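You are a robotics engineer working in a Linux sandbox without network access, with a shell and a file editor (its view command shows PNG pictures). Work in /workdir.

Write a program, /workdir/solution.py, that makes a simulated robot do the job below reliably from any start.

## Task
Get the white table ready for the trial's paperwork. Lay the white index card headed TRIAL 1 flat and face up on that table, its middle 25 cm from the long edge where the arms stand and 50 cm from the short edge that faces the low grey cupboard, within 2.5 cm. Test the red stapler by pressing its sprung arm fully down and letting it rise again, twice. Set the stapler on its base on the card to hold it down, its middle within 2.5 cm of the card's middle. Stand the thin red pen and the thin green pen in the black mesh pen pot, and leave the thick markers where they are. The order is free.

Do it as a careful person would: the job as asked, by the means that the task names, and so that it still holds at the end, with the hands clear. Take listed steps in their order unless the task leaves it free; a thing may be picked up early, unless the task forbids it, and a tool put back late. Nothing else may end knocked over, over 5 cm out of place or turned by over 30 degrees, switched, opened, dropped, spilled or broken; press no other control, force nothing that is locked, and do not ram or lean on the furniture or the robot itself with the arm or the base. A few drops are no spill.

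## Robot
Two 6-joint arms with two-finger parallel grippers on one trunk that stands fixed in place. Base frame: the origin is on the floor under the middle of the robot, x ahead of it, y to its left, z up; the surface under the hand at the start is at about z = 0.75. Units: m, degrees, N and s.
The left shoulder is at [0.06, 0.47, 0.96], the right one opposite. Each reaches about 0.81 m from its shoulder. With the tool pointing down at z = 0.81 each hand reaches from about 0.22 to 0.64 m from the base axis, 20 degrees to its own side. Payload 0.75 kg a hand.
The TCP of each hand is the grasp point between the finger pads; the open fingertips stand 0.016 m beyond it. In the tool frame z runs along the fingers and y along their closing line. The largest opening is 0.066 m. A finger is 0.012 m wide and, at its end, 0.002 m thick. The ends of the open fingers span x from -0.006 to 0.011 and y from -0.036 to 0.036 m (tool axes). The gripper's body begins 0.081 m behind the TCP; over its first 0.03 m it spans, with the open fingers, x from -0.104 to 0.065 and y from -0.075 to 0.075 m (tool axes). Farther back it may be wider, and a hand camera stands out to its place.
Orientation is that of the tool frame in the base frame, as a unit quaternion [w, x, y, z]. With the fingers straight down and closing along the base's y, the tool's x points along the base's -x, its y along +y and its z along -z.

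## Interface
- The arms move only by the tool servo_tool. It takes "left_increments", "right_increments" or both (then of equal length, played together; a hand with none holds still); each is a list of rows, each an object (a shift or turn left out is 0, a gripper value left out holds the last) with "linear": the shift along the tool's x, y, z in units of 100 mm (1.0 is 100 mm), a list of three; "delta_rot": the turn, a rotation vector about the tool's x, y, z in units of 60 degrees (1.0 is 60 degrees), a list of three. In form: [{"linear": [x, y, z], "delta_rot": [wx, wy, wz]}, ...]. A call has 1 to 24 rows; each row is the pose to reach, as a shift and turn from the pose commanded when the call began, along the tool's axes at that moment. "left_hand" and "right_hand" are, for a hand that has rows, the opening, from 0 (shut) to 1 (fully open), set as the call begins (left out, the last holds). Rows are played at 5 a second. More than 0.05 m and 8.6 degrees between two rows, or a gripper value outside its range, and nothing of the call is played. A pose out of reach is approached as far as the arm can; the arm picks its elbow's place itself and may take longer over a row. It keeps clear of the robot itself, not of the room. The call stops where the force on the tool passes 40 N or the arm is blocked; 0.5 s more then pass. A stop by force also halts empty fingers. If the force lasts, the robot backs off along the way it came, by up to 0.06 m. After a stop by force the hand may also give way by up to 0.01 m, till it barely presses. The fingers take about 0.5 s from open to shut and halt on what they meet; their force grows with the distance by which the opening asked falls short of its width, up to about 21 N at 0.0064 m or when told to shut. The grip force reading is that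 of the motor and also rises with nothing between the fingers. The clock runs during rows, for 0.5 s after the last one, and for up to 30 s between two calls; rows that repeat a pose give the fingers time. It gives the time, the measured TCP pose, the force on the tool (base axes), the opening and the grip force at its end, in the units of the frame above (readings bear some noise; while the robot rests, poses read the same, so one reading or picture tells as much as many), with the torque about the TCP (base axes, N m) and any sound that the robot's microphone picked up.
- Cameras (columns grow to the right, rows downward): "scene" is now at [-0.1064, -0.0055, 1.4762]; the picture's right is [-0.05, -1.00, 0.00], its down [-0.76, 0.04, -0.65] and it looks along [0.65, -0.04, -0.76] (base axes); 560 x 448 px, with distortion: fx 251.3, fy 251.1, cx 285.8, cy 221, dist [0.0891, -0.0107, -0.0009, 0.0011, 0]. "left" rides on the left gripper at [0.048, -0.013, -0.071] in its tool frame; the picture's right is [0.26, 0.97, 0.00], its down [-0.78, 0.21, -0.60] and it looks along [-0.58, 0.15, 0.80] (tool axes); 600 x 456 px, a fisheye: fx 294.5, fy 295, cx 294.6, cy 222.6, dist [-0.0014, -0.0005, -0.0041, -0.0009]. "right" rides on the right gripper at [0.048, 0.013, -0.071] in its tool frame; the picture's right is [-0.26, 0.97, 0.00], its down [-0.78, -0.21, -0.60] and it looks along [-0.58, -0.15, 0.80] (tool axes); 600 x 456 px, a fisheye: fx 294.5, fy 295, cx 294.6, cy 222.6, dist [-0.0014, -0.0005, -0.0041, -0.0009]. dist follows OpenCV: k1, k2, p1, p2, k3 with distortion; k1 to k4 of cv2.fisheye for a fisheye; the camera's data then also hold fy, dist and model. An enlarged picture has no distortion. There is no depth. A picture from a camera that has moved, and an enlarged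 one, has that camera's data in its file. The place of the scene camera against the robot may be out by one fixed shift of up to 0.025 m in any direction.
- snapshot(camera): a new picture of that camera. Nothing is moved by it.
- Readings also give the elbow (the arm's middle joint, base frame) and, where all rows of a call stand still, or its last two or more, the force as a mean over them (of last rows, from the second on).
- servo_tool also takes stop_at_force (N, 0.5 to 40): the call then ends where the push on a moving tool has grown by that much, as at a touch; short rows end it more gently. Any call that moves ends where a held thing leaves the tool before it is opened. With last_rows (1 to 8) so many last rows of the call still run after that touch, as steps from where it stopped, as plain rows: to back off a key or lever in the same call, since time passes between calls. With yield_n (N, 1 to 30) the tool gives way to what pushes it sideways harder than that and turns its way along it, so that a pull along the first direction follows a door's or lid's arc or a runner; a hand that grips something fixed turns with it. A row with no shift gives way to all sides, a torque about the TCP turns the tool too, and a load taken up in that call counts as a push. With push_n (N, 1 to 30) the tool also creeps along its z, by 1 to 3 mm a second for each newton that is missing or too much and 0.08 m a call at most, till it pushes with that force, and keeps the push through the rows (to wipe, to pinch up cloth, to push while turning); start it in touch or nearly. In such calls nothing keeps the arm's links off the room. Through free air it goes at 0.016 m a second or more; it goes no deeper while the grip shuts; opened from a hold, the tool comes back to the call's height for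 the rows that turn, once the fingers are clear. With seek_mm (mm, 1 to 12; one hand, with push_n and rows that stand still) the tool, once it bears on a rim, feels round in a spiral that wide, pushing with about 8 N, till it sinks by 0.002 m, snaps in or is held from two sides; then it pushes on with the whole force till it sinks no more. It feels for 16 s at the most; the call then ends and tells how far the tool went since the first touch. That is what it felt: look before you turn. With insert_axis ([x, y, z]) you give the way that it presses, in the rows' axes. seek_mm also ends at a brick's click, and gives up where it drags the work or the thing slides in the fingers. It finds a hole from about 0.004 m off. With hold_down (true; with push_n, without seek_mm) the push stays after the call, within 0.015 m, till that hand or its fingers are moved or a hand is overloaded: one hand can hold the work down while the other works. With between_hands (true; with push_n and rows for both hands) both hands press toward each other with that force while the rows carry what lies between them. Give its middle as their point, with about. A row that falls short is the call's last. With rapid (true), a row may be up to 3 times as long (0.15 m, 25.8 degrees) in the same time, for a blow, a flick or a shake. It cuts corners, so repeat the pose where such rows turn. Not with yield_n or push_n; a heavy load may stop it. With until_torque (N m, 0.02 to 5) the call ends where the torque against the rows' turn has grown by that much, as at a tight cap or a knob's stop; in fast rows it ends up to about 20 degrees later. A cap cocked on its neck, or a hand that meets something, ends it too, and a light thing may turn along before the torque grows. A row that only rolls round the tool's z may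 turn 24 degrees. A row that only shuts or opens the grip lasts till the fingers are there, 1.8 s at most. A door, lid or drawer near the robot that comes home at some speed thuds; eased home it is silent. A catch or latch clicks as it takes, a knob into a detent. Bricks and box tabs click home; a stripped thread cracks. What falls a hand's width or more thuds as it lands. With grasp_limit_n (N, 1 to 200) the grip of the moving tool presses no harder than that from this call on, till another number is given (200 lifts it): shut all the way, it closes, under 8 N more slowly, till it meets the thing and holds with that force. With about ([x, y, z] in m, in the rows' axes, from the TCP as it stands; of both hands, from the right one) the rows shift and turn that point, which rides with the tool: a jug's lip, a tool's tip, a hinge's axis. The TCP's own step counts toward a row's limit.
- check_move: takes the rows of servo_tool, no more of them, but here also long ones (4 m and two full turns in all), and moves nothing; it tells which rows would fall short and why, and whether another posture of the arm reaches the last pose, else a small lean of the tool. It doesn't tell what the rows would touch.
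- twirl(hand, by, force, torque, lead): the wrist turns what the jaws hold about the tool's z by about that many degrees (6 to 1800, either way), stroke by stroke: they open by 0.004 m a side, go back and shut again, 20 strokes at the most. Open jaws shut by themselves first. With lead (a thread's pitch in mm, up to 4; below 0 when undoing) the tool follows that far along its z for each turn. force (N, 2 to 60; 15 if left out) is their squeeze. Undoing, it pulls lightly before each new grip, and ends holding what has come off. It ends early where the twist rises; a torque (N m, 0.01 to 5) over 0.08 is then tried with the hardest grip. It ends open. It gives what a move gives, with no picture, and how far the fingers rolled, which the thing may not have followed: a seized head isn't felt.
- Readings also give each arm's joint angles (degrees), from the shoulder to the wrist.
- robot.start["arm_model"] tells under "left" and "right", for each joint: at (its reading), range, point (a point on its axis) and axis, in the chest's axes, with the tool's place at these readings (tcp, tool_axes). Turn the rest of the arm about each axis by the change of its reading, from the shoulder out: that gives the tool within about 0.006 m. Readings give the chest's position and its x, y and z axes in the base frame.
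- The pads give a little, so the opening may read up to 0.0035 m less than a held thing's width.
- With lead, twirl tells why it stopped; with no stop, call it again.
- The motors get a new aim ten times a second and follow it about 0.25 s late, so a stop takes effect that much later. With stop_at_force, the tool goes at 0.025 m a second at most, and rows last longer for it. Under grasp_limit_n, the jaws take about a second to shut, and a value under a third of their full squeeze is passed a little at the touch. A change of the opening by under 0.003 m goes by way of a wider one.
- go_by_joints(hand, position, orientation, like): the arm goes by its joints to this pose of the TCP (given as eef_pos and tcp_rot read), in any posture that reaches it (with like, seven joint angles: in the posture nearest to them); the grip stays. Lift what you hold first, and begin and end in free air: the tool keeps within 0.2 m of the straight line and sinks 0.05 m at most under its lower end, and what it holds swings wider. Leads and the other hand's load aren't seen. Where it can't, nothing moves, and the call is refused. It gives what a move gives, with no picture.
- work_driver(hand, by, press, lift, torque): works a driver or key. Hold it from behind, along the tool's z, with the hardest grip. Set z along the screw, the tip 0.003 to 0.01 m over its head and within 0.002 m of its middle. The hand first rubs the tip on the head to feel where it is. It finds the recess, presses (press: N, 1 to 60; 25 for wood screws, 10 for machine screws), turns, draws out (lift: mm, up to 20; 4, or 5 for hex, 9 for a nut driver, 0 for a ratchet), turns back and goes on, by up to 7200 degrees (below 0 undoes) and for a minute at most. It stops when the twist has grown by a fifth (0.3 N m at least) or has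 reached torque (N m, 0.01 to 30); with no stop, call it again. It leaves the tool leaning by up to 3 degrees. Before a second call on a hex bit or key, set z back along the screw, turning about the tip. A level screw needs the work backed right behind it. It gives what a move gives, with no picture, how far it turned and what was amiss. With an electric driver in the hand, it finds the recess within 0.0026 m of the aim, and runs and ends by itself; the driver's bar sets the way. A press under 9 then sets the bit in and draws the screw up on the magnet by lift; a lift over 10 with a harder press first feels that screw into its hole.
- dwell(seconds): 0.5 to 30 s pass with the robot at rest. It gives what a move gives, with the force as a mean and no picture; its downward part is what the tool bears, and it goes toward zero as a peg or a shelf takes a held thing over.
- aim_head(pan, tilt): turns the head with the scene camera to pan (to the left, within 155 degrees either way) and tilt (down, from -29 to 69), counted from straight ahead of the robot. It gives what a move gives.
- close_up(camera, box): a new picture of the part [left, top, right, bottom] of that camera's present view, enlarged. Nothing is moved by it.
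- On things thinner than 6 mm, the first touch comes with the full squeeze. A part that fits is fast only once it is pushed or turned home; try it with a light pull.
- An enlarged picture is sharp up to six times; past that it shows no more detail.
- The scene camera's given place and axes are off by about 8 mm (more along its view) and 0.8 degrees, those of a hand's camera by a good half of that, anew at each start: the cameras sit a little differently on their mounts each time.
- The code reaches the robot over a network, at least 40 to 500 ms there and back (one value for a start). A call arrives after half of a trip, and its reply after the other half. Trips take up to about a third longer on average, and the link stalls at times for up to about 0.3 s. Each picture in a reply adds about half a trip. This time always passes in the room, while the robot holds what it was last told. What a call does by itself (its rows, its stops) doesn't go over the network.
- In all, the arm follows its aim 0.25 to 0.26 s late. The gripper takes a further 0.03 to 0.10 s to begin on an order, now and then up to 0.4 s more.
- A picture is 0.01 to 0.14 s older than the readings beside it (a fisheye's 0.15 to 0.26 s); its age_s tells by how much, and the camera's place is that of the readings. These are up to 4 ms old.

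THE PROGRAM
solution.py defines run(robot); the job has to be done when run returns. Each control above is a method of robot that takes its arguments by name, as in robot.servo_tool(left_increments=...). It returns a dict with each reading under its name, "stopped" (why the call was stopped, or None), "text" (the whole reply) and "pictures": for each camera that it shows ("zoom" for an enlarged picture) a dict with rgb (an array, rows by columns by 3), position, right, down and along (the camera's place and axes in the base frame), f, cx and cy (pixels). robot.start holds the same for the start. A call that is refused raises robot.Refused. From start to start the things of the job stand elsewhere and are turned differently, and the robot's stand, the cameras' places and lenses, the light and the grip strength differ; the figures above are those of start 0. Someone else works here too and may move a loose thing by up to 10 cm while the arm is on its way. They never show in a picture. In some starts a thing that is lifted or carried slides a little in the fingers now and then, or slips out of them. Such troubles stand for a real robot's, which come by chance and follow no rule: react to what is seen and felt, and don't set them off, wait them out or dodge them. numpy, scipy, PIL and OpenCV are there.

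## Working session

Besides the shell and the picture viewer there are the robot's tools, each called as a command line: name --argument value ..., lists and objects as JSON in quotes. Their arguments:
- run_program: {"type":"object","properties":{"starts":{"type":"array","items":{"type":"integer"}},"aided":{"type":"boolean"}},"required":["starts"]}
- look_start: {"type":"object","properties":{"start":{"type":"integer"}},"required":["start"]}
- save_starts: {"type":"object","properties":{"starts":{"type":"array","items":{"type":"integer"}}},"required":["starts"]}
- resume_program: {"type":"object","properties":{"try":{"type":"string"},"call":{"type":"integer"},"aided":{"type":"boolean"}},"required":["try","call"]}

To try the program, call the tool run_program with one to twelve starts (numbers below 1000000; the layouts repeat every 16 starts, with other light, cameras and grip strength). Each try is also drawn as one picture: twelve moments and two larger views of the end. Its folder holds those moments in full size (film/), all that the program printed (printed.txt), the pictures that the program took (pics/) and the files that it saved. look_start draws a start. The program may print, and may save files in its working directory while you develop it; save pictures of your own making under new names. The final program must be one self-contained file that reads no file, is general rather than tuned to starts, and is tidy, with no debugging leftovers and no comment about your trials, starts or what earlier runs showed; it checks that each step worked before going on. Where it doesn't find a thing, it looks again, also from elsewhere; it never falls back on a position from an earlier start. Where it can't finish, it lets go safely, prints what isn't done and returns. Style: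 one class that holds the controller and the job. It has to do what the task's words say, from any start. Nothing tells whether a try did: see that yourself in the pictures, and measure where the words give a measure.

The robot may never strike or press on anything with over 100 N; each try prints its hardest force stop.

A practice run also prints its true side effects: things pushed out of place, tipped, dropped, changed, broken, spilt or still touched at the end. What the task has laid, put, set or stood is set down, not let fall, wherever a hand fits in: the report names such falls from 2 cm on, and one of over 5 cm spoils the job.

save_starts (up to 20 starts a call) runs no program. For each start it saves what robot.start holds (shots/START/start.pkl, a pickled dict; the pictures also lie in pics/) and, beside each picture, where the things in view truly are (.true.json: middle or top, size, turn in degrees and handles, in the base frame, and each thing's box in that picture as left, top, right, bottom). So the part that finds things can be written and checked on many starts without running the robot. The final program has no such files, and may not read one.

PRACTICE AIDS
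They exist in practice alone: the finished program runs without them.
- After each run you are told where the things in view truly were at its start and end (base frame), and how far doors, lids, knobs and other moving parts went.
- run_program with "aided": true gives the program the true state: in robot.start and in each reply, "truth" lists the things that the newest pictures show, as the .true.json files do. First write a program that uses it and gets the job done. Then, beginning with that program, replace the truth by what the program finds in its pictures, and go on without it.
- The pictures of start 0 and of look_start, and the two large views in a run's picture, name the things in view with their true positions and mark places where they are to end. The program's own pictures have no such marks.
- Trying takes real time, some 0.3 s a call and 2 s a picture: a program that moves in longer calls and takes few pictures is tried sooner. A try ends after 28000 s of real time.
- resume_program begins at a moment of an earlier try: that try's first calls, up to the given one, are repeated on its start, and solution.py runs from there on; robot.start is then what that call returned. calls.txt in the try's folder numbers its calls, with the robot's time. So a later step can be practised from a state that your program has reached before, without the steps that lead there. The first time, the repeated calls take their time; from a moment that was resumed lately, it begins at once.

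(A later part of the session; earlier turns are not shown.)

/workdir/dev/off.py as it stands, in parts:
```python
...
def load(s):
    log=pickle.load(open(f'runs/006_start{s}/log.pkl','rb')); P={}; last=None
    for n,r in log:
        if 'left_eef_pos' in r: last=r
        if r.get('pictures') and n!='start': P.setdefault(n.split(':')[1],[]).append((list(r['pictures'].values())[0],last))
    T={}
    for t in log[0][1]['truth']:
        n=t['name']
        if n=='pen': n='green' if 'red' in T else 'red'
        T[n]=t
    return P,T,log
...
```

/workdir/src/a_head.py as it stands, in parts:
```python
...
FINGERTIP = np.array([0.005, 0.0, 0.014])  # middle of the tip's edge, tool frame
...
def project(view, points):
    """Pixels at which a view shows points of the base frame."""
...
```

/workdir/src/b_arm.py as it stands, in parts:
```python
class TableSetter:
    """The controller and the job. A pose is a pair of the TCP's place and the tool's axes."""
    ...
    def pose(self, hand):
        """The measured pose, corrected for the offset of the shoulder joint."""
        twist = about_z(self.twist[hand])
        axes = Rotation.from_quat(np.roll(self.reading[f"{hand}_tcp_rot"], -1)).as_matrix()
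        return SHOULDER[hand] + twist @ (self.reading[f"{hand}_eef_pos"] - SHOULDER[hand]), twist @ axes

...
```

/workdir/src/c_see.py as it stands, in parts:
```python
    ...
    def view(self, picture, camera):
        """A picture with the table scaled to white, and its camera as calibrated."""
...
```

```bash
        if apart(card.at, self.goal) > (0.018 if self.tries.get("place") else 0.01) and self.tries.get("card", 0) < 4:
            return "card", self.slide_card
        if apart(card.at, self.things["stapler"].at) > 0.015 and self.tries.get("place", 0) < 3:
            return "place", lambda: self.place_stapler([Record(at=card.at, yaw=self.things["stapler"].yaw + swing) for swing in (0, 20, -20, 40, -40)])
        return None, None

    def recover(self):
        if self.held is not None and self.opening(self.held.hand) > self.held.width / 2:
            hand, plan = self.held.hand, self.held.plan
            self.rise(hand, 1.03)
            self.travel(hand, plan.joints)
            self.move(hand, plan.poses[1:2])
            self.set_down(hand, self.held.rest, plan.opening)
        self.held = None

    def run(self):
        self.calibrate()
        self.tries = {}
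        while True:
            self.survey()
            name, step = self.next_step()
            if step is None:
                break
            self.tries[name] = self.tries.get(name, 0) + 1
            try:
                step()
            except (RuntimeError, self.robot.Refused) as trouble:
                print(f"Trying again: {trouble}")
                self.recover()


def run(robot):
    TableSetter(robot).run()
EOF
cat > dev/debug.py <<'EOF'


# ---------------------------------------------------------------- development logging
import sys, pickle, time, traceback
np.set_printoptions(precision=3, suppress=True, linewidth=220)
def _short(v):
    if isinstance(v, Record):
        d = vars(v)
        if 'seen' in d or 'rgb' in d: return '<chart>'
        return '{' + ' '.join(f'{k}={_short(x)}' for k, x in d.items() if k not in ('poses', 'foot', 'plan')) + '}'
    if isinstance(v, float): return f'{v:.3f}'
    if isinstance(v, np.ndarray): return str(v) if v.size <= 8 else '<arr>'
    if isinstance(v, (list, tuple, dict)) or callable(v): return '..'
    return str(v)
class _Proxy:
    def __init__(s, robot, out):
        s.r, s.out, s.start, s.Refused, s.log, s.n, s.job, s.truth = robot, out, robot.start, robot.Refused, [('start', {}, robot.start, None)], 0, None, {}
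        s.note_truth(robot.start)
    def note_truth(s, r):
        pens = [t for t in r.get('truth') or [] if t['name'] == 'pen']
        for t in r.get('truth') or []:
            n = {'pen pot': 'pot', 'trial card': 'card'}.get(t['name'], t['name'])
            if n == 'pen':
                if len(pens) == 2: n = 'red' if t is pens[0] else 'green'
                elif 'red' in s.truth and 'green' in s.truth: n = min(('red', 'green'), key=lambda c: np.linalg.norm(np.subtract(s.truth[c]['centre'], t['centre'])))
                else: n = 'red' if t['centre'][0] + t['centre'][1] > .4 else 'green'
            old = s.truth.get(n)
            if n == 'stapler arm':
                if old is None or abs(old['now'] - t['now']) > .4: print('        ~ arm', t['now'], file=s.out); s.truth[n] = t
            elif n in ('red', 'green', 'pot', 'card', 'stapler'):
                if old is None or np.linalg.norm(np.subtract(old['centre'], t['centre'])) > .0015 or abs(old.get('tilt', 0) - t.get('tilt', 0)) > 1:
                    print('        ~', n, t['centre'], t.get('yaw'), 'tilt', t.get('tilt'), t.get('foot_top_z'), file=s.out); s.truth[n] = t
            else: s.truth[n] = t
    def __getattr__(s, name):
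        def call(**k):
            try: r = getattr(s.r, name)(**k)
            except s.Refused as e:
                print('   REFUSED', name, e, file=s.out); raise
            s.n += 1; j = s.job
            s.log.append((name, {a: b for a, b in k.items() if 'incr' not in a}, r, dict(err={c: e.copy() for c, e in j.camera_error.items()}, twist=dict(j.twist), truth=dict(s.truth), stack=list(_stack))))
            h = k.get('hand') or ('left' if 'left_increments' in k else 'right' if 'right_increments' in k else None)
            if h:
                keep, j.reading = j.reading, r
                heard = [l for l in r['text'].split('\n') if 'heard' in l or 'short' in l]
                print(f"   #{s.n} {r['time']:.0f}s {_stack[-1] if _stack else name} {h[0]} tips", (j.tips(h) * 1000).round(1), 'F', r[h + '_wrist_force'], 'w', r[h + '_grip_width'], 'q', j.joints(h).round().astype(int) if name != 'servo_tool' else '', r['stopped'] or '', *heard, file=s.out)
                j.reading = keep
            elif r.get('pictures'): print(f'   #{s.n} pic', *r['pictures'], file=s.out)
            s.note_truth(r)
            return r
        return call
_stack = []
def run(robot):
    out = open('out.txt', 'w'); proxy = _Proxy(robot, out); t0 = time.process_time()
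    def trace(name, quiet=False):
        if not hasattr(TableSetter, name): return
        f = getattr(TableSetter, name)
        def g(self, *a, **k):
            if not quiet: print('>', name, *map(_short, a), file=out)
            _stack.append(name); t = time.process_time()
            try: r = f(self, *a, **k)
            except RuntimeError as e:
                print('!', name, e, file=out); raise
            finally: _stack.pop()
            if name == 'move': print('        move err', ((self.pose(a[0])[0] - a[1][-1][0]) * 1000).round(1), 'lag', self.lag[a[0]].ravel().round(1), file=out)
            elif name == 'find':
                T = proxy.truth.get(a[0].split()[0])
                print('   find', a[0], _stack[-1], 'eye', a[1].eye[2].round(2), _short(r), '' if r is None or T is None else f"ERR {((r.at - T['centre'])[:2] * 1000).round(1)} {wrapped(r.yaw - (T.get('yaw') or 0)):.0f}", file=out)
            elif name == 'calibrate':
                T = proxy.truth.get('work table')
                print('   cal', {c: (e * 1000).round(1) for c, e in self.camera_error.items()}, self.twist, 'goal', self.goal, '' if T is None else f"GOALERR {((self.goal - T['top'])[:2] + [.01, .31]) * 1000}", file=out)
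            elif not quiet and (r is not None or name.startswith('plan')): print('<', name, _short(r), f'{time.process_time() - t:.1f}s', file=out)
            return r
        setattr(TableSetter, name, g)
    for n in 'calibrate survey pot_pen relay_pen approach press_stapler place_stapler carry_stapler slide_card recover carry set_down feel_down search insert_pen clear_goal pen_in_hand pen_in_pot'.split(): trace(n)
    for n in 'move nudge grip swing find glance confirm'.split(): trace(n, True)
    job = TableSetter(proxy); proxy.job = job
    try: job.run()
    except Exception:
        traceback.print_exc(file=out); print(traceback.format_exc()[-400:])
    finally:
        print('cpu', time.process_time() - t0, file=out); out.close(); pickle.dump(proxy.log, open('log.pkl', 'wb'))
EOF
cat > build.sh <<'EOF'
#!/bin/sh
cd /workdir; cat src/a_head.py src/b_arm.py src/c_see.py src/d_cal.py src/e_plan.py src/f_job.py > solution.py
[ "$1" = final ] || cat dev/debug.py >> solution.py
python3 -c "import ast;ast.parse(open('solution.py').read())" && wc -l solution.py
EOF
chmod +x build.sh; ./build.sh; df -h /workdir | tail -1; python3 -m pyflakes solution.py 2>&1 | head
```

```text
1175 solution.py
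/dev/vda        252G  1.9G   80G   3% /
python3.13: No module named pyflakes
```

run_program --starts '[0,3]' --aided true

```text
start 0: the program ran to its end; ended at 317 s after 223 calls; force stops 0; side effects: none; picture: runs/007_start0/film.png
truly, at the start (base frame, m): trial card middle [0.268, 0.23, 0.751], turned 90.0 degrees; work table top [0.43, 0.31, 0.75], turned 0.0 degrees; stapler arm middle [0.517, -0.121, 0.791], turned to -0.0 degrees (shut 0.0, open 9.0); stapler middle [0.516, -0.121, 0.766], turned 0.0 degrees; pen middle [0.523, 0.147, 0.755], turned -104.0 degrees; pen pot middle [0.412, 0.42, 0.799], turned 66.0 degrees; pen middle [0.286, -0.001, 0.755], turned -71.0 degrees
truly, at the end (base frame, m): trial card middle [0.412, 0.007, 0.751], turned 89.0 degrees; work table top [0.43, 0.31, 0.75], turned 0.0 degrees; stapler arm middle [0.41, 0.007, 0.793], turned to -0.0 degrees (shut 0.0, open 9.0); stapler middle [0.409, 0.006, 0.768], turned 41.0 degrees; pen middle [0.411, 0.432, 0.813], turned -129.0 degrees; pen pot middle [0.413, 0.424, 0.799], turned 66.0 degrees; pen middle [0.4, 0.423, 0.814], turned -64.0 degrees; kitchen scale tare button middle [0.494, -0.425, 0.769], slid to -0.0 (shut 0.0, open 0.002)
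truly, parts that move: stapler arm turns from 0 (shut) to 9 (open) degrees: -0 at the start, -0 to 9 on the way, -0 at the end; kitchen scale tare button slides from 0 (shut) to 2 (open) mm: -0 at the start, -0 to -0 on the way, -0 at the end
ne 1171, in run
    try: job.run()
         ~~~~~~~^^
  File "solution.py", line 1082, in run
    name, step = self.next_step()
                 ~~~~~~~~~~~~~~^^
  File "solution.py", line 1062, in next_step
    if apart(card.at, self.goal) > (0.018 if self.tries.get("place") else 0.01) and self.tries.get("card", 0) < 4:
             ^^^^^^^
AttributeError: 'NoneType' object has no attribute 'at'

start 3: the program ran to its end; ended at 411 s after 306 calls; force stops 2, the hardest at 47 N; side effects: none; picture: runs/007_start3/film.png
truly, at the start (base frame, m): trial card middle [0.28, 0.14, 0.751], turned 90.0 degrees; work table top [0.43, 0.31, 0.75], turned 0.0 degrees; stapler arm middle [0.503, -0.214, 0.791], turned to -0.0 degrees (shut 0.0, open 9.0); stapler middle [0.502, -0.214, 0.766], turned 0.0 degrees; pen middle [0.396, 0.205, 0.755], turned 128.0 degrees; pen pot middle [0.572, 0.154, 0.799], turned 61.0 degrees; pen middle [0.293, -0.284, 0.755], turned -128.0 degrees
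truly, at the end (base frame, m): trial card middle [0.408, 0.005, 0.751], turned 88.0 degrees; work table top [0.43, 0.31, 0.75], turned 0.0 degrees; stapler arm middle [0.405, 0.006, 0.793], turned to -0.0 degrees (shut 0.0, open 9.0); stapler middle [0.404, 0.005, 0.768], turned 40.0 degrees; pen middle [0.565, 0.161, 0.813], turned 88.0 degrees; pen pot middle [0.572, 0.166, 0.799], turned 56.0 degrees; pen middle [0.585, 0.195, 0.829], turned -11.0 degrees; block middle [0.432, 0.622, 0.803], turned 1.0 degrees; kitchen scale tare button middle [0.494, -0.425, 0.769], slid to -0.0 (shut 0.0, open 0.002)
truly, parts that move: stapler arm turns from 0 (shut) to 9 (open) degrees: -0 at the start, -0 to 9 on the way, -0 at the end; kitchen scale tare button slides from 0 (shut) to 2 (open) mm: -0 at the start, -0 to -0 on the way, -0 at the end
Trying again: the right arm was stopped: stopped in row 1 (right hand): the force on the tool passed its limit at 47 N (the readings are from after the stop); the commanded pose is now the measured one
Trying again: the right arm was stopped: stopped in row 1 (right hand): the force on the tool passed its limit at 46 N (the readings are from after the stop); the commanded pose is now the measured one
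ne 1171, in run
    try: job.run()
         ~~~~~~~^^
  File "solution.py", line 1082, in run
    name, step = self.next_step()
                 ~~~~~~~~~~~~~~^^
  File "solution.py", line 1062, in next_step
    if apart(card.at, self.goal) > (0.018 if self.tries.get("place") else 0.01) and self.tries.get("card", 0) < 4:
             ^^^^^^^
AttributeError: 'NoneType' object has no attribute 'at'
```

```bash
cd /workdir; grep -v 'nudge\| pic ' runs/007_start3/out.txt | cut -c1-200 | head -230
```

```text
        ~ card [0.28, 0.14, 0.751] 90.0 tilt 0 [0.75, 0.752]
        ~ arm -0.0
        ~ stapler [0.502, -0.214, 0.766] 0.0 tilt 0 [0.75, 0.782]
        ~ red [0.396, 0.205, 0.755] 128.0 tilt 0 [0.75, 0.76]
        ~ pot [0.572, 0.154, 0.799] 61.0 tilt 0 [0.75, 0.848]
        ~ green [0.293, -0.284, 0.755] -128.0 tilt 0 [0.75, 0.76]
> calibrate
   #1 2s swing r tips [ 254.9 -469.7 1128.7] F [9.1, 0.4, 7.3] w 0.066 q [  0 -34 105   0 100   0] 
   #2 3s swing l tips [ 409.   219.6 1050.9] F [1.7, -0.9, -7.0] w 0.066 q [ 35  17  66   0 100  35] 
   #6 8s swing l tips [ 254.4  469.4 1127.8] F [8.2, -2.2, 8.2] w 0.066 q [  0 -34 105   0 100   0] 
   #10 13s grip l tips [ 253.3  469.7 1127.1] F [7.7, 1.0, 4.6] w 0.0 q  
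   #11 15s swing l tips [255.7 297.5 917.8] F [0.3, 0.4, 6.1] w 0.0 q [ 37 -12 129   4  64  74] 
   #14 19s swing l tips [494.2 121.8 908.8] F [-21.2, 19.3, -4.4] w 0.0 q [38 48 40  0 92 50] 
   #17 22s swing l tips [353.8  24.1 888. ] F [18.0, -25.2, 0.5] w 0.0 q [55 46 49  3 90 57] 
   #20 26s swing l tips [242.9  81.6 898.6] F [11.0, -15.8, -1.7] w 0.0 q [59 23 88 10 75 69] 
   #23 29s grip l tips [242.2  82.3 899.7] F [2.4, -2.9, -5.7] w 0.066 q  
   #25 32s swing l tips [ 254.5  468.6 1128. ] F [9.7, -1.7, 6.9] w 0.066 q [  0 -34 105   0 100   0] 
   #27 34s grip r tips [ 251.9 -470.3 1127.6] F [5.8, 1.2, 5.4] w 0.0 q  
   #28 36s swing r tips [ 256.  -297.5  917.4] F [2.0, -0.3, 6.7] w 0.0 q [ 38 -12 129   4  64  75] 
   #31 40s swing r tips [ 493.3 -121.   908.7] F [-19.8, -15.9, -3.3] w 0.0 q [38 48 41  0 92 50] 
   #34 43s swing r tips [353.1 -23.3 889.4] F [17.6, 25.1, -0.2] w 0.0 q [55 46 49  3 90 57] 
   #37 47s swing r tips [243.2 -80.8 899.2] F [10.0, 15.5, -1.4] w 0.0 q [59 23 88 10 76 69] 
   #40 51s grip r tips [242.5 -81.4 899.3] F [0.2, -0.4, 0.9] w 0.066 q  
   #42 53s swing r tips [ 254.7 -468.8 1127.8] F [8.5, 0.6, 7.1] w 0.066 q [  0 -34 105   0 100   0] 
   cal {'scene': array([-10.6,  24.8,  13.1,  -2.5,  -2. ,   1.7]), 'left': array([ 1.1,  0.3, -0.4,  0. ,  0. ,  0. ]), 'right': array([ 3.7,  0.9, -0.1,  0. ,  0. ,  0. ])} {'left': np.float64(-1.08
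> survey
   find pot survey eye 1.48 {at=[0.569 0.157 0.75 ] yaw=0.000 score=0.9139493} ERR [-3.   3.4] -61
   find stapler survey eye 1.48 {at=[ 0.503 -0.213  0.75 ] yaw=0.256 score=0.916} ERR [1.  0.5] 0
   find card survey eye 1.48 {at=[0.277 0.144 0.75 ] yaw=0.000 score=1.125} ERR [-2.7  4.4] -90
   find red survey eye 1.48 {at=[0.392 0.209 0.75 ] yaw=128.215 score=0.950} ERR [-3.8  3.5] 0
   find green survey eye 1.48 {at=[ 0.29  -0.284  0.75 ] yaw=-127.940 score=0.961} ERR [-2.9 -0.4] 0
> pot_pen red
> approach {hand=left opening=0.036 pitch=0 way=-1 cost=0.121 joints=[ 37.685  11.632  94.255   0.     74.113 -14.1  ]} red
   #48 61s swing l tips [376.5 229.4 942.8] F [-11.1, 8.0, -1.6] w 0.066 q [ 36  12  95   0  74 -14] 
   #49 63s move l tips [379.4 226.1 822.6] F [1.4, -0.9, 5.6] w 0.066 q  
        move err [ 0.2  1.2 -0.4] lag [ 0.5  1.2  0.7 -0.3  0.1 -0.3]
   find red glance eye 1.48 {at=[0.392 0.208 0.75 ] yaw=127.909 score=0.940} ERR [-3.8  3.3] -0
   find red confirm eye 0.91 {at=[0.395 0.215 0.75 ] yaw=119.505 score=0.952} ERR [-1.1 10.3] -8
   #52 66s move l tips [417.3 175.4 793.2] F [-12.1, 10.2, 2.5] w 0.036 q  
        move err [-1.4  0.5  0.1] lag [ 0.5  1.2  0.1 -0.2  0.4 -0.3]
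   #53 67s move l tips [416.5 174.3 774.8] F [3.1, -1.0, 5.1] w 0.036 q  
        move err [-2.2 -0.4  1.8] lag [ 0.5  1.2  0.1 -0.2  0.2 -0.3]
> feel_down left 0.735
< feel_down True 0.0s
   #63 80s grip l tips [422.6 180.9 752.2] F [-4.7, 9.8, 15.0] w 0.0088 q  
        ~ red [0.399, 0.208, 0.756] 138.0 tilt 28 [0.748, 0.763]
   #64 83s move l tips [374.6 231.1 937. ] F [4.1, -3.8, -5.9] w 0.0088 q  
        ~ red [0.348, 0.256, 0.941] 136.0 tilt 31 [0.932, 0.949]
        move err [-4.3  5.8 -9.2] lag [ 0.3  2.   0.8 -0.2  0.2 -0.3]
   #65 85s swing l tips [ 503.   163.5 1024.4] F [13.7, -10.7, 0.8] w 0.0088 q [ 33   5 104   2  18 -10] 
        ~ red [0.489, 0.191, 1.005] 149.0 tilt 61 [0.942, 1.068]
   #66 87s swing l tips [ 567.5  155.4 1024.4] F [1.9, -1.1, 6.6] w 0.0088 q [ 32  19 111   4 -39  -3] 
        ~ red [0.573, 0.187, 0.997] -102.0 tilt 87 [0.925, 1.068]
   #67 89s move l tips [ 568.3  157.2 1003.9] F [1.1, -1.9, 6.0] w 0.0088 q  
        ~ red [0.574, 0.19, 0.976] -101.0 tilt 87 [0.905, 1.048]
        move err [-0.6 -0.2 -2.9] lag [ 0.3  2.2  0.8 -0.2 -0.1  0.2]
   find pot glance eye 1.48 {at=[0.569 0.158 0.75 ] yaw=0.000 score=0.89679044} ERR [-2.8  3.8] -61
   find pot confirm eye 0.96 None 
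   #71 92s move l tips [568.9 158.1 947.3] F [2.0, -2.3, 6.1] w 0.0088 q  
        ~ red [0.576, 0.193, 0.92] -98.0 tilt 88 [0.848, 0.991]
        move err [-0.   0.7 -1.6] lag [ 0.3  2.2  0.8 -0.2 -0.2  0.3]
   #73 95s move l tips [570.4 157.5 887.4] F [-7.6, 4.2, 7.7] w 0.0088 q  
        ~ red [0.577, 0.193, 0.86] -104.0 tilt 88 [0.788, 0.931]
        ~ pot [0.572, 0.16, 0.799] 57.0 tilt 0 [0.75, 0.848]
        move err [ 1.5 -0.1 -6.3] lag [ 0.3  2.2  0.4 -0.2  0.2  0.3]
> feel_down left 0.857
        ~ red [0.577, 0.193, 0.858] -102.0 tilt 88 [0.787, 0.93]
        ~ red [0.577, 0.193, 0.855] -103.0 tilt 88 [0.783, 0.926]
        ~ red [0.577, 0.194, 0.852] -102.0 tilt 88 [0.781, 0.924]
        ~ red [0.576, 0.194, 0.848] -104.0 tilt 88 [0.776, 0.919]
        ~ pot [0.572, 0.162, 0.799] 57.0 tilt 0 [0.75, 0.848]
        ~ red [0.576, 0.194, 0.845] -104.0 tilt 88 [0.774, 0.917]
        ~ red [0.576, 0.193, 0.842] -103.0 tilt 88 [0.77, 0.913]
        ~ red [0.576, 0.193, 0.839] -103.0 tilt 88 [0.767, 0.91]
        ~ red [0.576, 0.194, 0.837] -102.0 tilt 88 [0.765, 0.908]
        ~ red [0.576, 0.193, 0.834] -102.0 tilt 88 [0.762, 0.905]
        ~ red [0.576, 0.193, 0.83] -102.0 tilt 88 [0.759, 0.902]
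        ~ red [0.576, 0.193, 0.827] -102.0 tilt 88 [0.755, 0.898]
        ~ pot [0.572, 0.164, 0.799] 56.0 tilt 0 [0.75, 0.848]
< feel_down False 0.0s
   #86 110s grip l tips [569.2 157.3 854.8] F [-3.1, 2.5, 6.9] w 0.0299 q  
        ~ red [0.577, 0.193, 0.825] -107.0 tilt 87 [0.753, 0.896]
   #87 113s move l tips [538.2 175.3 982.4] F [3.2, 0.9, -11.0] w 0.0299 q  
        ~ red [0.579, 0.192, 0.825] -125.0 tilt 85 [0.753, 0.896]
        move err [ -0.5   0.4 -11.6] lag [ 0.3  2.5  0.5 -0.1  0.2  0.3]
> survey
   #89 117s swing l tips [ 253.6  469.8 1124.2] F [3.9, -2.5, -6.2] w 0.0299 q [ -1 -34 106   0 100   0] 
   find pot survey eye 1.48 {at=[0.569 0.167 0.75 ] yaw=0.000 score=0.88682896} ERR [-2.7  3.4] -56
   find stapler survey eye 1.48 {at=[ 0.503 -0.213  0.75 ] yaw=0.288 score=0.914} ERR [1.  0.5] 0
   find card survey eye 1.48 {at=[0.277 0.144 0.75 ] yaw=-0.800 score=1.125} ERR [-3.1  3.7] -91
   find red survey eye 1.48 {at=[0.649 0.213 0.75 ] yaw=-163.170 score=0.665} ERR [69.6 20.9] -38
   find green survey eye 1.48 {at=[ 0.29  -0.284  0.75 ] yaw=-127.943 score=0.971} ERR [-3.  -0.5] 0
> pot_pen green
> relay_pen green .. ..
> approach {hand=right opening=0.036 cost=0.469 joints=[ 38.208 -11.1   121.825   0.     69.276 -13.849]} green
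   #94 124s swing r tips [ 278.1 -301.3  947.3] F [0.2, -0.1, 6.4] w 0.066 q [ 37 -11 122   0  70 -14] 
   #95 126s move r tips [ 279.6 -299.3  822.8] F [0.7, 1.2, 7.0] w 0.066 q  
        move err [ 1.7  0.6 -0.2] lag [ 0.4  1.1  1.1 -0.4  0.2 -0.5]
   find green glance eye 1.48 {at=[ 0.29  -0.284  0.75 ] yaw=-127.937 score=0.973} ERR [-2.6  0.2] 0
   find green confirm eye 0.91 {at=[ 0.294 -0.288  0.75 ] yaw=-126.715 score=0.970} ERR [ 0.6 -4. ] 1
   #98 128s move r tips [ 289.  -285.8  805.6] F [-7.7, -7.0, 4.6] w 0.0357 q  
        move err [-0.8 -1.1  2.5] lag [ 0.4  1.1  0.5 -0.6  0.1 -0.5]
   #99 130s move r tips [ 287.6 -285.3  771. ] F [2.7, 1.5, 6.1] w 0.0357 q  
        move err [-2.4 -0.9 -2. ] lag [ 0.4  1.1  0.5 -0.6  0.1  0.1]
> feel_down right 0.735
< feel_down True 0.0s
   #109 142s grip r tips [ 291.8 -288.1  752. ] F [-0.5, 0.3, -0.1] w 0.0241 q  stopped in row 1 (right hand): the force on the tool passed its limit at 47 N (the readings are from after the stop); th
        ~ green [0.298, -0.287, 0.755] -130.0 tilt 0 [0.75, 0.76]
! grip the right arm was stopped: stopped in row 1 (right hand): the force on the tool passed its limit at 47 N (the readings are from after the stop); the commanded pose is now the measured one
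! relay_pen the right arm was stopped: stopped in row 1 (right hand): the force on the tool passed its limit at 47 N (the readings are from after the stop); the commanded pose is now the measured one
! pot_pen the right arm was stopped: stopped in row 1 (right hand): the force on the tool passed its limit at 47 N (the readings are from after the stop); the commanded pose is now the measured one
> recover
> survey
   #110 144s move r tips [ 288.  -293.3  946.5] F [0.9, 1.4, -9.1] w 0.0245 q  
        move err [-3.6 -5.   0.4] lag [ 0.4  0.9  0.6 -0.6  0.1  0.1]
   #111 146s swing r tips [ 253.6 -469.4 1123.9] F [2.0, 0.4, -7.0] w 0.0245 q [  0 -34 106   0 100   0] 
   find pot survey eye 1.48 {at=[0.569 0.167 0.75 ] yaw=0.000 score=0.8853071} ERR [-3.  3.] -56
   find stapler survey eye 1.48 {at=[ 0.503 -0.214  0.75 ] yaw=0.213 score=0.916} ERR [1.  0.5] 0
   find card survey eye 1.48 {at=[0.277 0.144 0.75 ] yaw=-0.400 score=1.126} ERR [-2.7  4.3] -90
   find red survey eye 1.48 {at=[0.649 0.213 0.75 ] yaw=-163.248 score=0.657} ERR [69.8 21. ] -38
   find green survey eye 1.48 {at=[ 0.295 -0.287  0.75 ] yaw=-129.740 score=0.972} ERR [-2.7 -0.2] 0
> pot_pen green
> relay_pen green .. ..
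> approach {hand=right opening=0.036 cost=0.465 joints=[ 37.213 -10.653 121.374   0.     69.279 -13.047]} green
   #116 153s swing r tips [ 283.  -303.6  947.4] F [0.2, 0.6, 5.6] w 0.0245 q [ 36 -11 121   0  70 -13] 
   #117 155s move r tips [ 281.7 -303.9  823.5] F [1.3, 0.7, 7.1] w 0.066 q  
        move err [-1.1 -1.6  0.5] lag [ 0.4  1.2  0.6 -0.3 -0.4  0.1]
   find green glance eye 1.48 {at=[ 0.295 -0.288  0.75 ] yaw=-129.860 score=0.977} ERR [-3.2 -0.5] 0
   find green confirm eye 0.91 {at=[ 0.298 -0.292  0.75 ] yaw=-128.401 score=0.963} ERR [ 0.3 -4.6] 2
   #120 157s move r tips [ 292.  -289.7  801.9] F [-8.0, -6.5, 4.0] w 0.036 q  
        move err [-3.1 -2.4 -1.2] lag [ 0.4  1.2  0.7 -0.2 -0.3  0.1]
   #121 159s move r tips [ 294.6 -285.4  773.3] F [0.2, 2.4, 6.4] w 0.036 q  
        move err [-0.6  1.8  0.3] lag [ 0.4  1.2  0.7 -0.2 -0.1 -0.4]
> feel_down right 0.735
< feel_down True 0.0s
   #131 170s grip r tips [ 299.9 -289.7  751.8] F [-6.7, 2.0, 0.8] w 0.0228 q  stopped in row 1 (right hand): the force on the tool passed its limit at 46 N (the readings are from after the stop); the
        ~ green [0.304, -0.293, 0.754] -134.0 tilt 36 [0.747, 0.762]
! grip the right arm was stopped: stopped in row 1 (right hand): the force on the tool passed its limit at 46 N (the readings are from after the stop); the commanded pose is now the measured one
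! relay_pen the right arm was stopped: stopped in row 1 (right hand): the force on the tool passed its limit at 46 N (the readings are from after the stop); the commanded pose is now the measured one
! pot_pen the right arm was stopped: stopped in row 1 (right hand): the force on the tool passed its limit at 46 N (the readings are from after the stop); the commanded pose is now the measured one
> recover
> survey
   #132 173s move r tips [ 296.2 -295.8  948.2] F [0.6, 0.4, -9.0] w 0.0238 q  
        move err [-3.4 -5.7  2.1] lag [ 0.4  0.9  0.7 -0.2 -0.1 -0.4]
   #133 174s swing r tips [ 252.9 -470.1 1123.7] F [2.1, 0.6, -6.5] w 0.0238 q [  0 -34 106   0 100   0] 
   find pot survey eye 1.48 {at=[0.569 0.167 0.75 ] yaw=0.000 score=0.8886101} ERR [-3.1  3.3] -56
   find stapler survey eye 1.48 {at=[ 0.503 -0.214  0.75 ] yaw=0.223 score=0.917} ERR [1.  0.5] 0
   find card survey eye 1.48 {at=[0.277 0.144 0.75 ] yaw=-0.800 score=1.123} ERR [-3.1  3.7] -91
   find red survey eye 1.48 {at=[0.649 0.213 0.75 ] yaw=-163.234 score=0.669} ERR [69.5 20.9] -38
   find green survey eye 1.48 {at=[ 0.302 -0.293  0.75 ] yaw=-134.789 score=0.979} ERR [-2.4  0.3] -1
> pot_pen green
> relay_pen green .. ..
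> approach {hand=right opening=0.036 cost=0.447 joints=[ 35.817 -10.379 121.097   0.     69.282  -9.394]} green
   #138 181s swing r tips [ 287.4 -307.7  947.1] F [0.9, 0.9, 6.0] w 0.0238 q [ 35 -10 121   0  70  -9] 
   #139 183s move r tips [ 285.9 -305.9  819.3] F [0.7, 2.8, 5.4] w 0.066 q  
        move err [-1.8  0.8 -3.7] lag [ 0.2  0.9  0.8  0.2  0.6 -0.1]
   find green glance eye 1.48 {at=[ 0.302 -0.292  0.75 ] yaw=-134.973 score=0.972} ERR [-2.1  0.6] -1
   find green confirm eye 0.9 {at=[ 0.304 -0.296  0.75 ] yaw=-132.504 score=0.961} ERR [-0.2 -3.3] 1
   #142 185s move r tips [ 298.2 -297.2  805.6] F [-7.9, -5.9, 3.6] w 0.036 q  
        move err [-3.2 -4.3  2.5] lag [ 0.2  0.9  1.  -0.1  0.  -0.1]
   #143 187s move r tips [ 299.6 -293.3  771.2] F [2.6, 1.5, 7.0] w 0.036 q  
        move err [-1.9 -0.5 -1.8] lag [0.2 0.9 1.  0.2 0.2 0.2]
> feel_down right 0.735
< feel_down True 0.0s
   #153 199s grip r tips [ 307.1 -300.7  752. ] F [2.1, -14.9, 24.3] w 0.0088 q  
        ~ green [0.312, -0.301, 0.756] -138.0 tilt 120 [0.745, 0.766]
> carry {hand=right opening=0.036 cost=0.447 joints=[ 35.817 -10.379 121.097   0.     69.282  -9.394]}
   #154 201s move r tips [ 300.3 -305.1  767.2] F [-0.1, -0.4, -11.5] w 0.0088 q  
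        ~ green [0.305, -0.304, 0.771] -138.0 tilt 120 [0.762, 0.78]
        move err [-6.3 -4.2 -5. ] lag [0.1 1.9 0.8 0.2 0.2 0.2]
   #155 202s move r tips [ 300.5 -304.8  772.6] F [-0.2, -0.8, -10.8] w 0.0088 q  
        ~ green [0.305, -0.304, 0.776] -138.0 tilt 120 [0.768, 0.785]
        move err [-6.1 -3.9  0.4] lag [0.1 2.1 0.8 0.2 0.2 0.2]
   #156 206s move r tips [291.4 -63.6 772.4] F [-8.0, -13.9, 2.6] w 0.0088 q  
        ~ green [0.295, -0.061, 0.775] -93.0 tilt 120 [0.764, 0.785]
        move err [ 1.5 -3.5  0.3] lag [ 0.1  2.1  0.7 -0.2  0.2  0.2]
> set_down right .. 0.036
   #157 208s move r tips [289.2 -61.4 764.3] F [1.3, 2.0, 4.9] w 0.0088 q  
        ~ green [0.293, -0.059, 0.766] -92.0 tilt 120 [0.755, 0.778]
        move err [-0.8 -1.3  0.3] lag [ 0.1  2.1  0.7 -0.1  0.2  0.3]
> feel_down right 0.754
        ~ green [0.292, -0.058, 0.764] -92.0 tilt 120 [0.753, 0.775]
        ~ green [0.292, -0.059, 0.761] -92.0 tilt 120 [0.75, 0.773]
        ~ green [0.292, -0.059, 0.757] -92.0 tilt 120 [0.746, 0.768]
< feel_down False 0.0s
   #162 214s grip r tips [286.2 -61.8 753.7] F [-2.3, -1.5, 2.0] w 0.0357 q  
        ~ green [0.276, -0.059, 0.756] -90.0 tilt 54 [0.748, 0.764]
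   #163 216s move r tips [281.8 -72.2 811.2] F [-0.6, 0.9, -9.1] w 0.0357 q  
        move err [-4.1 -9.7 -2.7] lag [ 0.1  2.4  0.9 -0.1  0.2  0.3]
> survey
   #164 218s move r tips [275.8 -83.7 947.6] F [1.1, 0.9, -8.9] w 0.0357 q  
        move err [ -5.7 -10.9   1. ] lag [ 0.1  1.9  1.6 -0.1  0.2  0.3]
   #165 220s swing r tips [ 255.1 -469.7 1128.2] F [8.4, 0.9, 6.5] w 0.0357 q [ -1 -34 105   0 100   0] 
   find pot survey eye 1.48 {at=[0.569 0.167 0.75 ] yaw=0.000 score=0.8850588} ERR [-2.7  3.4] -56
   find stapler survey eye 1.48 {at=[ 0.503 -0.214  0.75 ] yaw=0.245 score=0.917} ERR [1.  0.5] 0
   find card survey eye 1.48 {at=[0.277 0.144 0.75 ] yaw=-0.800 score=1.126} ERR [-3.1  3.6] -91
   find red survey eye 1.48 {at=[0.649 0.213 0.75 ] yaw=-163.198 score=0.657} ERR [69.8 21. ] -38
   find green survey eye 1.48 {at=[ 0.272 -0.058  0.75 ] yaw=-89.431 score=0.978} ERR [-3.9  0.6] 1
> pot_pen green
> approach {hand=left opening=0.036 pitch=15 way=1 cost=1.197 joints=[ 63.999  26.188  73.407   6.938  66.954 -27.398]} green
   #170 227s swing l tips [271.7  -8.4 938.5] F [-8.0, 14.9, -1.5] w 0.0299 q [ 63  26  74   7  67 -27] 
   #171 229s move l tips [271.1 -10.5 825.1] F [0.2, 0.0, 5.6] w 0.066 q  
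        move err [-0.5  2.7  2.1] lag [ 0.1  1.2  0.6 -0.1 -0.1  0.5]
   find green glance eye 1.48 {at=[ 0.272 -0.058  0.75 ] yaw=-89.456 score=0.970} ERR [-4.   1.3] 1
   find green confirm eye 0.9 {at=[ 0.277 -0.043  0.75 ] yaw=-97.535 score=0.637} ERR [ 1.5 15.9] -8
   #174 231s move l tips [271.1 -12.2 791.5] F [-0.8, 1.7, 5.9] w 0.036 q  
        move err [-0.5  3.  -1.5] lag [ 0.1  1.2  0.6 -0.1 -0.1  0.7]
   #175 233s move l tips [271.  -12.7 772.4] F [-3.0, 5.1, 4.4] w 0.036 q  
        move err [-0.6  2.4 -0.6] lag [ 0.1  1.2  0.6 -0.1  0.   0.6]
> feel_down left 0.735
< feel_down True 0.0s
   #185 245s grip l tips [276.5 -14.6 750. ] F [2.6, 1.3, 12.7] w 0.0099 q  
        ~ green [0.293, -0.06, 0.759] -79.0 tilt 18 [0.752, 0.767]
   #186 248s move l tips [268.9  -8.5 929.3] F [0.8, -1.5, -8.0] w 0.0099 q  
        ~ green [0.277, -0.057, 0.938] -81.0 tilt 21 [0.926, 0.949]
        move err [ -2.4   4.1 -16. ] lag [ 0.1  3.   0.1 -0.1  0.   0.6]
   #187 250s swing l tips [ 365.3   66.1 1027.4] F [16.7, -12.4, 1.4] w 0.0099 q [36 18 79 42 73 25] 
        ~ green [0.417, 0.062, 1.023] -14.0 tilt 68 [0.983, 1.064]
   #188 252s swing l tips [ 567.9  166.8 1021.3] F [-5.0, 1.0, 2.2] w 0.0099 q [10 38 69 78 76 76] 
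        ~ green [0.58, 0.191, 0.99] -120.0 tilt 95 [0.919, 1.061]
   #189 253s move l tips [ 567.2  166.7 1006.3] F [0.1, 0.5, 4.4] w 0.0099 q  
        ~ green [0.58, 0.191, 0.974] -122.0 tilt 95 [0.903, 1.046]
        move err [-1.9 -0.7 -0.6] lag [ 0.1  2.6 -0.1 -0.1  0.4 -0.2]
   find pot glance eye 1.48 {at=[0.569 0.167 0.75 ] yaw=0.000 score=0.8813121} ERR [-3.2  3.5] -56
   find pot confirm eye 1.07 None 
   #193 257s move l tips [566.7 167.6 946.1] F [-3.3, 0.6, 4.2] w 0.0099 q  
        ~ green [0.581, 0.192, 0.912] -126.0 tilt 94 [0.841, 0.983]
        move err [-2.4  0.2 -2.7] lag [ 0.1  2.6 -0.1 -0.1  0.5 -0.4]
   #195 259s move l tips [565.8 168.3 891.9] F [-6.0, 1.4, 4.6] w 0.0099 q  
        ~ red [0.564, 0.16, 0.813] 87.0 tilt 107 [0.749, 0.877]
```

View /workdir/runs/007_start3/film.png

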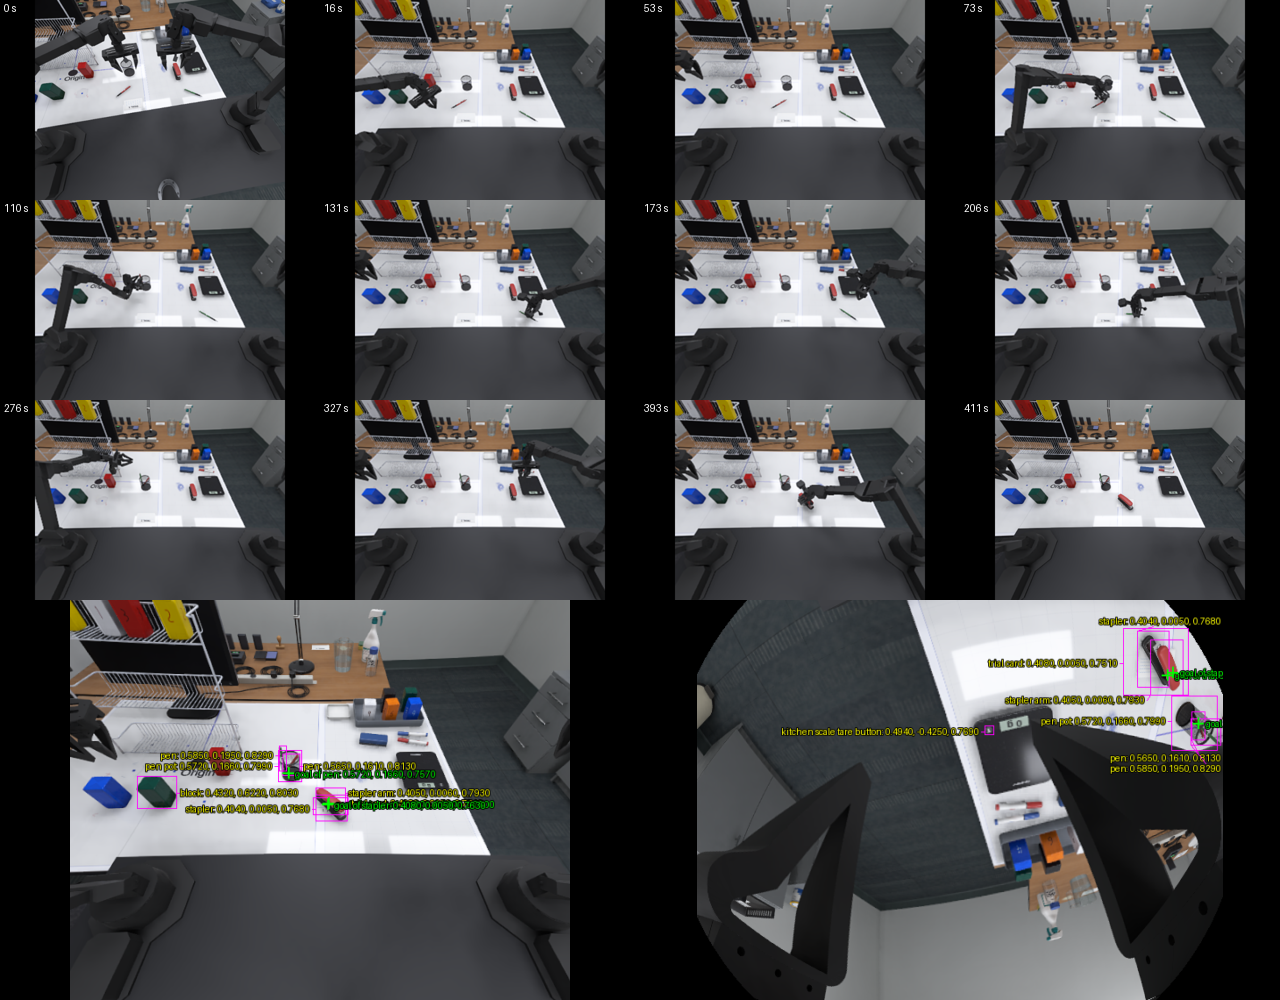

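```bash
cd /workdir && cat > dev/lib.py <<'EOF'
import sys,pickle,time,glob
exec(''.join(open(f'/workdir/src/{n}.py').read() for n in 'a_head b_arm c_see d_cal e_plan f_job'.split()))
np.set_printoptions(precision=3,suppress=True,linewidth=200)
class Log:
    def __init__(s,d):
        s.log=pickle.load(open(f'/workdir/runs/{d}/log.pkl','rb')); s.d=d
    def at(s,n):
        j=TableSetter(Record(start=s.log[0][2]))
        for name,k,r,m in s.log[:n+1]:
            if 'left_eef_pos' in r: j.reading=r
        if m: j.camera_error=m['err']; j.twist=m['twist']; j.T=m['truth']; j.stack=m['stack']
        j.pic=list(r['pictures'].values())[0] if r.get('pictures') else None
        j.cam=k.get('camera')
        return j
    def pics(s,*within):
        return [n for n,(name,k,r,m) in enumerate(s.log) if m and r.get('pictures') and all(w in m['stack'] for w in within)]
def montage(ims,cols,w=560,h=450,name='/workdir/dev/a.png'):
    out=[]
    for im,label in ims:
        k=min(w/im.shape[1],h/im.shape[0]); im=cv2.resize(im,None,fx=k,fy=k,interpolation=cv2.INTER_AREA)
        o=np.zeros((h,w,3),np.uint8); o[:im.shape[0],:im.shape[1]]=im[:h,:w]
        cv2.putText(o,str(label),(5,h-8),0,.5,(255,0,255),2); out.append(o)
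    while len(out)%cols: out.append(out[0]*0)
    cv2.imwrite(name,np.vstack([np.hstack(out[i:i+cols]) for i in range(0,len(out),cols)])[...,::-1])
def mark(im,view,P,col=(0,255,255),r=3):
    for u in project(view,np.reshape(P,(-1,3))): cv2.circle(im,(int(u[0]),int(u[1])),r,col,-1)
EOF
cat > dev/t10.py <<'EOF'
exec(open('dev/lib.py').read())
ims=[]
for d in sys.argv[1:]:
  L=Log(d)
  for n in L.pics('pot_pen'):
    j=L.at(n)
    if j.stack[-1]!='pot_pen': continue
    im=j.pic['rgb'].copy(); v=j.view(j.pic,j.cam); p,a=j.pose('left')
    if j.cam=='scene': mark(im,v,p+np.array([FINGERTIP,[0,0,-.08],[0,0,-.2],[0,.075,-.081],[0,-.075,-.081]])@a.T)
    ims.append((im,f'{d} {n}'))
montage(ims,4,480,385)
EOF
python3 dev/t10.py 007_start3 007_start0; grep -h ' cal ' runs/007*/out.txt; sed -n '/#53 /,/#63 /p;/#99 /,/#109 /p' runs/007_start3/out.txt | cut -c1-120
```

```text
   cal {'scene': array([ 2.9, 19.6, -4.4, -2.6,  0.8, -2.1]), 'left': array([ 1.9, -3.3,  0.7,  0. ,  0. ,  0. ]), 'right': array([ 0.5,  1.1, -2.1,  0. ,  0. ,  0. ])} {'left': np.float64(-0.40852659155251086), 'right': np.float64(0.6051223286318412)} goal [ 0.411 -0.001  0.75 ] GOALERR [-9.026 -0.697]
   cal {'scene': array([-10.6,  24.8,  13.1,  -2.5,  -2. ,   1.7]), 'left': array([ 1.1,  0.3, -0.4,  0. ,  0. ,  0. ]), 'right': array([ 3.7,  0.9, -0.1,  0. ,  0. ,  0. ])} {'left': np.float64(-1.0830607017319813), 'right': np.float64(0.6217246917058501)} goal [ 0.41  -0.001  0.75 ] GOALERR [-10.442  -1.206]
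   #53 67s move l tips [416.5 174.3 774.8] F [3.1, -1.0, 5.1] w 0.036 q  
        move err [-2.2 -0.4  1.8] lag [ 0.5  1.2  0.1 -0.2  0.2 -0.3]
> feel_down left 0.735
   #54 68s nudge l tips [416.3 174.6 770.7] F [1.0, 0.2, 5.3] w 0.036 q  
   #55 70s nudge l tips [416.1 174.1 767.1] F [1.5, -1.2, 4.4] w 0.036 q  
   #56 71s nudge l tips [416.3 174.2 764.7] F [3.3, -1.1, 5.4] w 0.036 q  
   #57 72s nudge l tips [415.1 174.1 762. ] F [1.9, -1.2, 5.6] w 0.036 q  
   #58 73s nudge l tips [415.3 174.3 758.3] F [1.3, 0.1, 5.0] w 0.036 q  
   #59 74s nudge l tips [414.7 174.6 755.1] F [-0.9, 0.7, 5.1] w 0.036 q  
   #60 76s nudge l tips [414.8 174.4 752.9] F [-0.4, 1.8, 8.0] w 0.036 q  
   #61 77s nudge l tips [415.  174.4 752.8] F [1.0, -1.0, 13.5] w 0.036 q  
   #62 78s nudge l tips [415.1 174.4 752.8] F [-7.1, 5.0, 18.0] w 0.0357 q  
< feel_down True 0.0s
   #63 80s grip l tips [422.6 180.9 752.2] F [-4.7, 9.8, 15.0] w 0.0088 q  
   #99 130s move r tips [ 287.6 -285.3  771. ] F [2.7, 1.5, 6.1] w 0.0357 q  
        move err [-2.4 -0.9 -2. ] lag [ 0.4  1.1  0.5 -0.6  0.1  0.1]
> feel_down right 0.735
   #100 131s nudge r tips [ 286.9 -285.5  768.1] F [1.4, 0.7, 6.3] w 0.0357 q  
   #101 132s nudge r tips [ 287.1 -285.4  764.9] F [0.4, 1.7, 6.9] w 0.0357 q  
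   #102 134s nudge r tips [ 287.2 -285.5  763. ] F [2.1, 1.1, 6.9] w 0.0357 q  
   #103 135s nudge r tips [ 286.3 -286.   758.8] F [-1.8, -2.7, 6.8] w 0.0357 q  
   #104 136s nudge r tips [ 286.8 -285.6  756.7] F [-0.2, -0.1, 6.6] w 0.0357 q  
   #105 137s nudge r tips [ 287.1 -285.1  754. ] F [2.1, 1.9, 6.3] w 0.0357 q  
   #106 138s nudge r tips [ 287.1 -285.5  752.1] F [0.2, 0.7, 12.2] w 0.036 q  
   #107 139s nudge r tips [ 287.3 -285.6  752. ] F [-3.6, -2.8, 22.9] w 0.0354 q  
   #108 140s nudge r tips [ 287.6 -285.6  752. ] F [-5.9, -6.1, 34.7] w 0.0354 q  
< feel_down True 0.0s
   #109 142s grip r tips [ 291.8 -288.1  752. ] F [-0.5, 0.3, -0.1] w 0.0241 q  stopped in row 1 (right hand): the force
```

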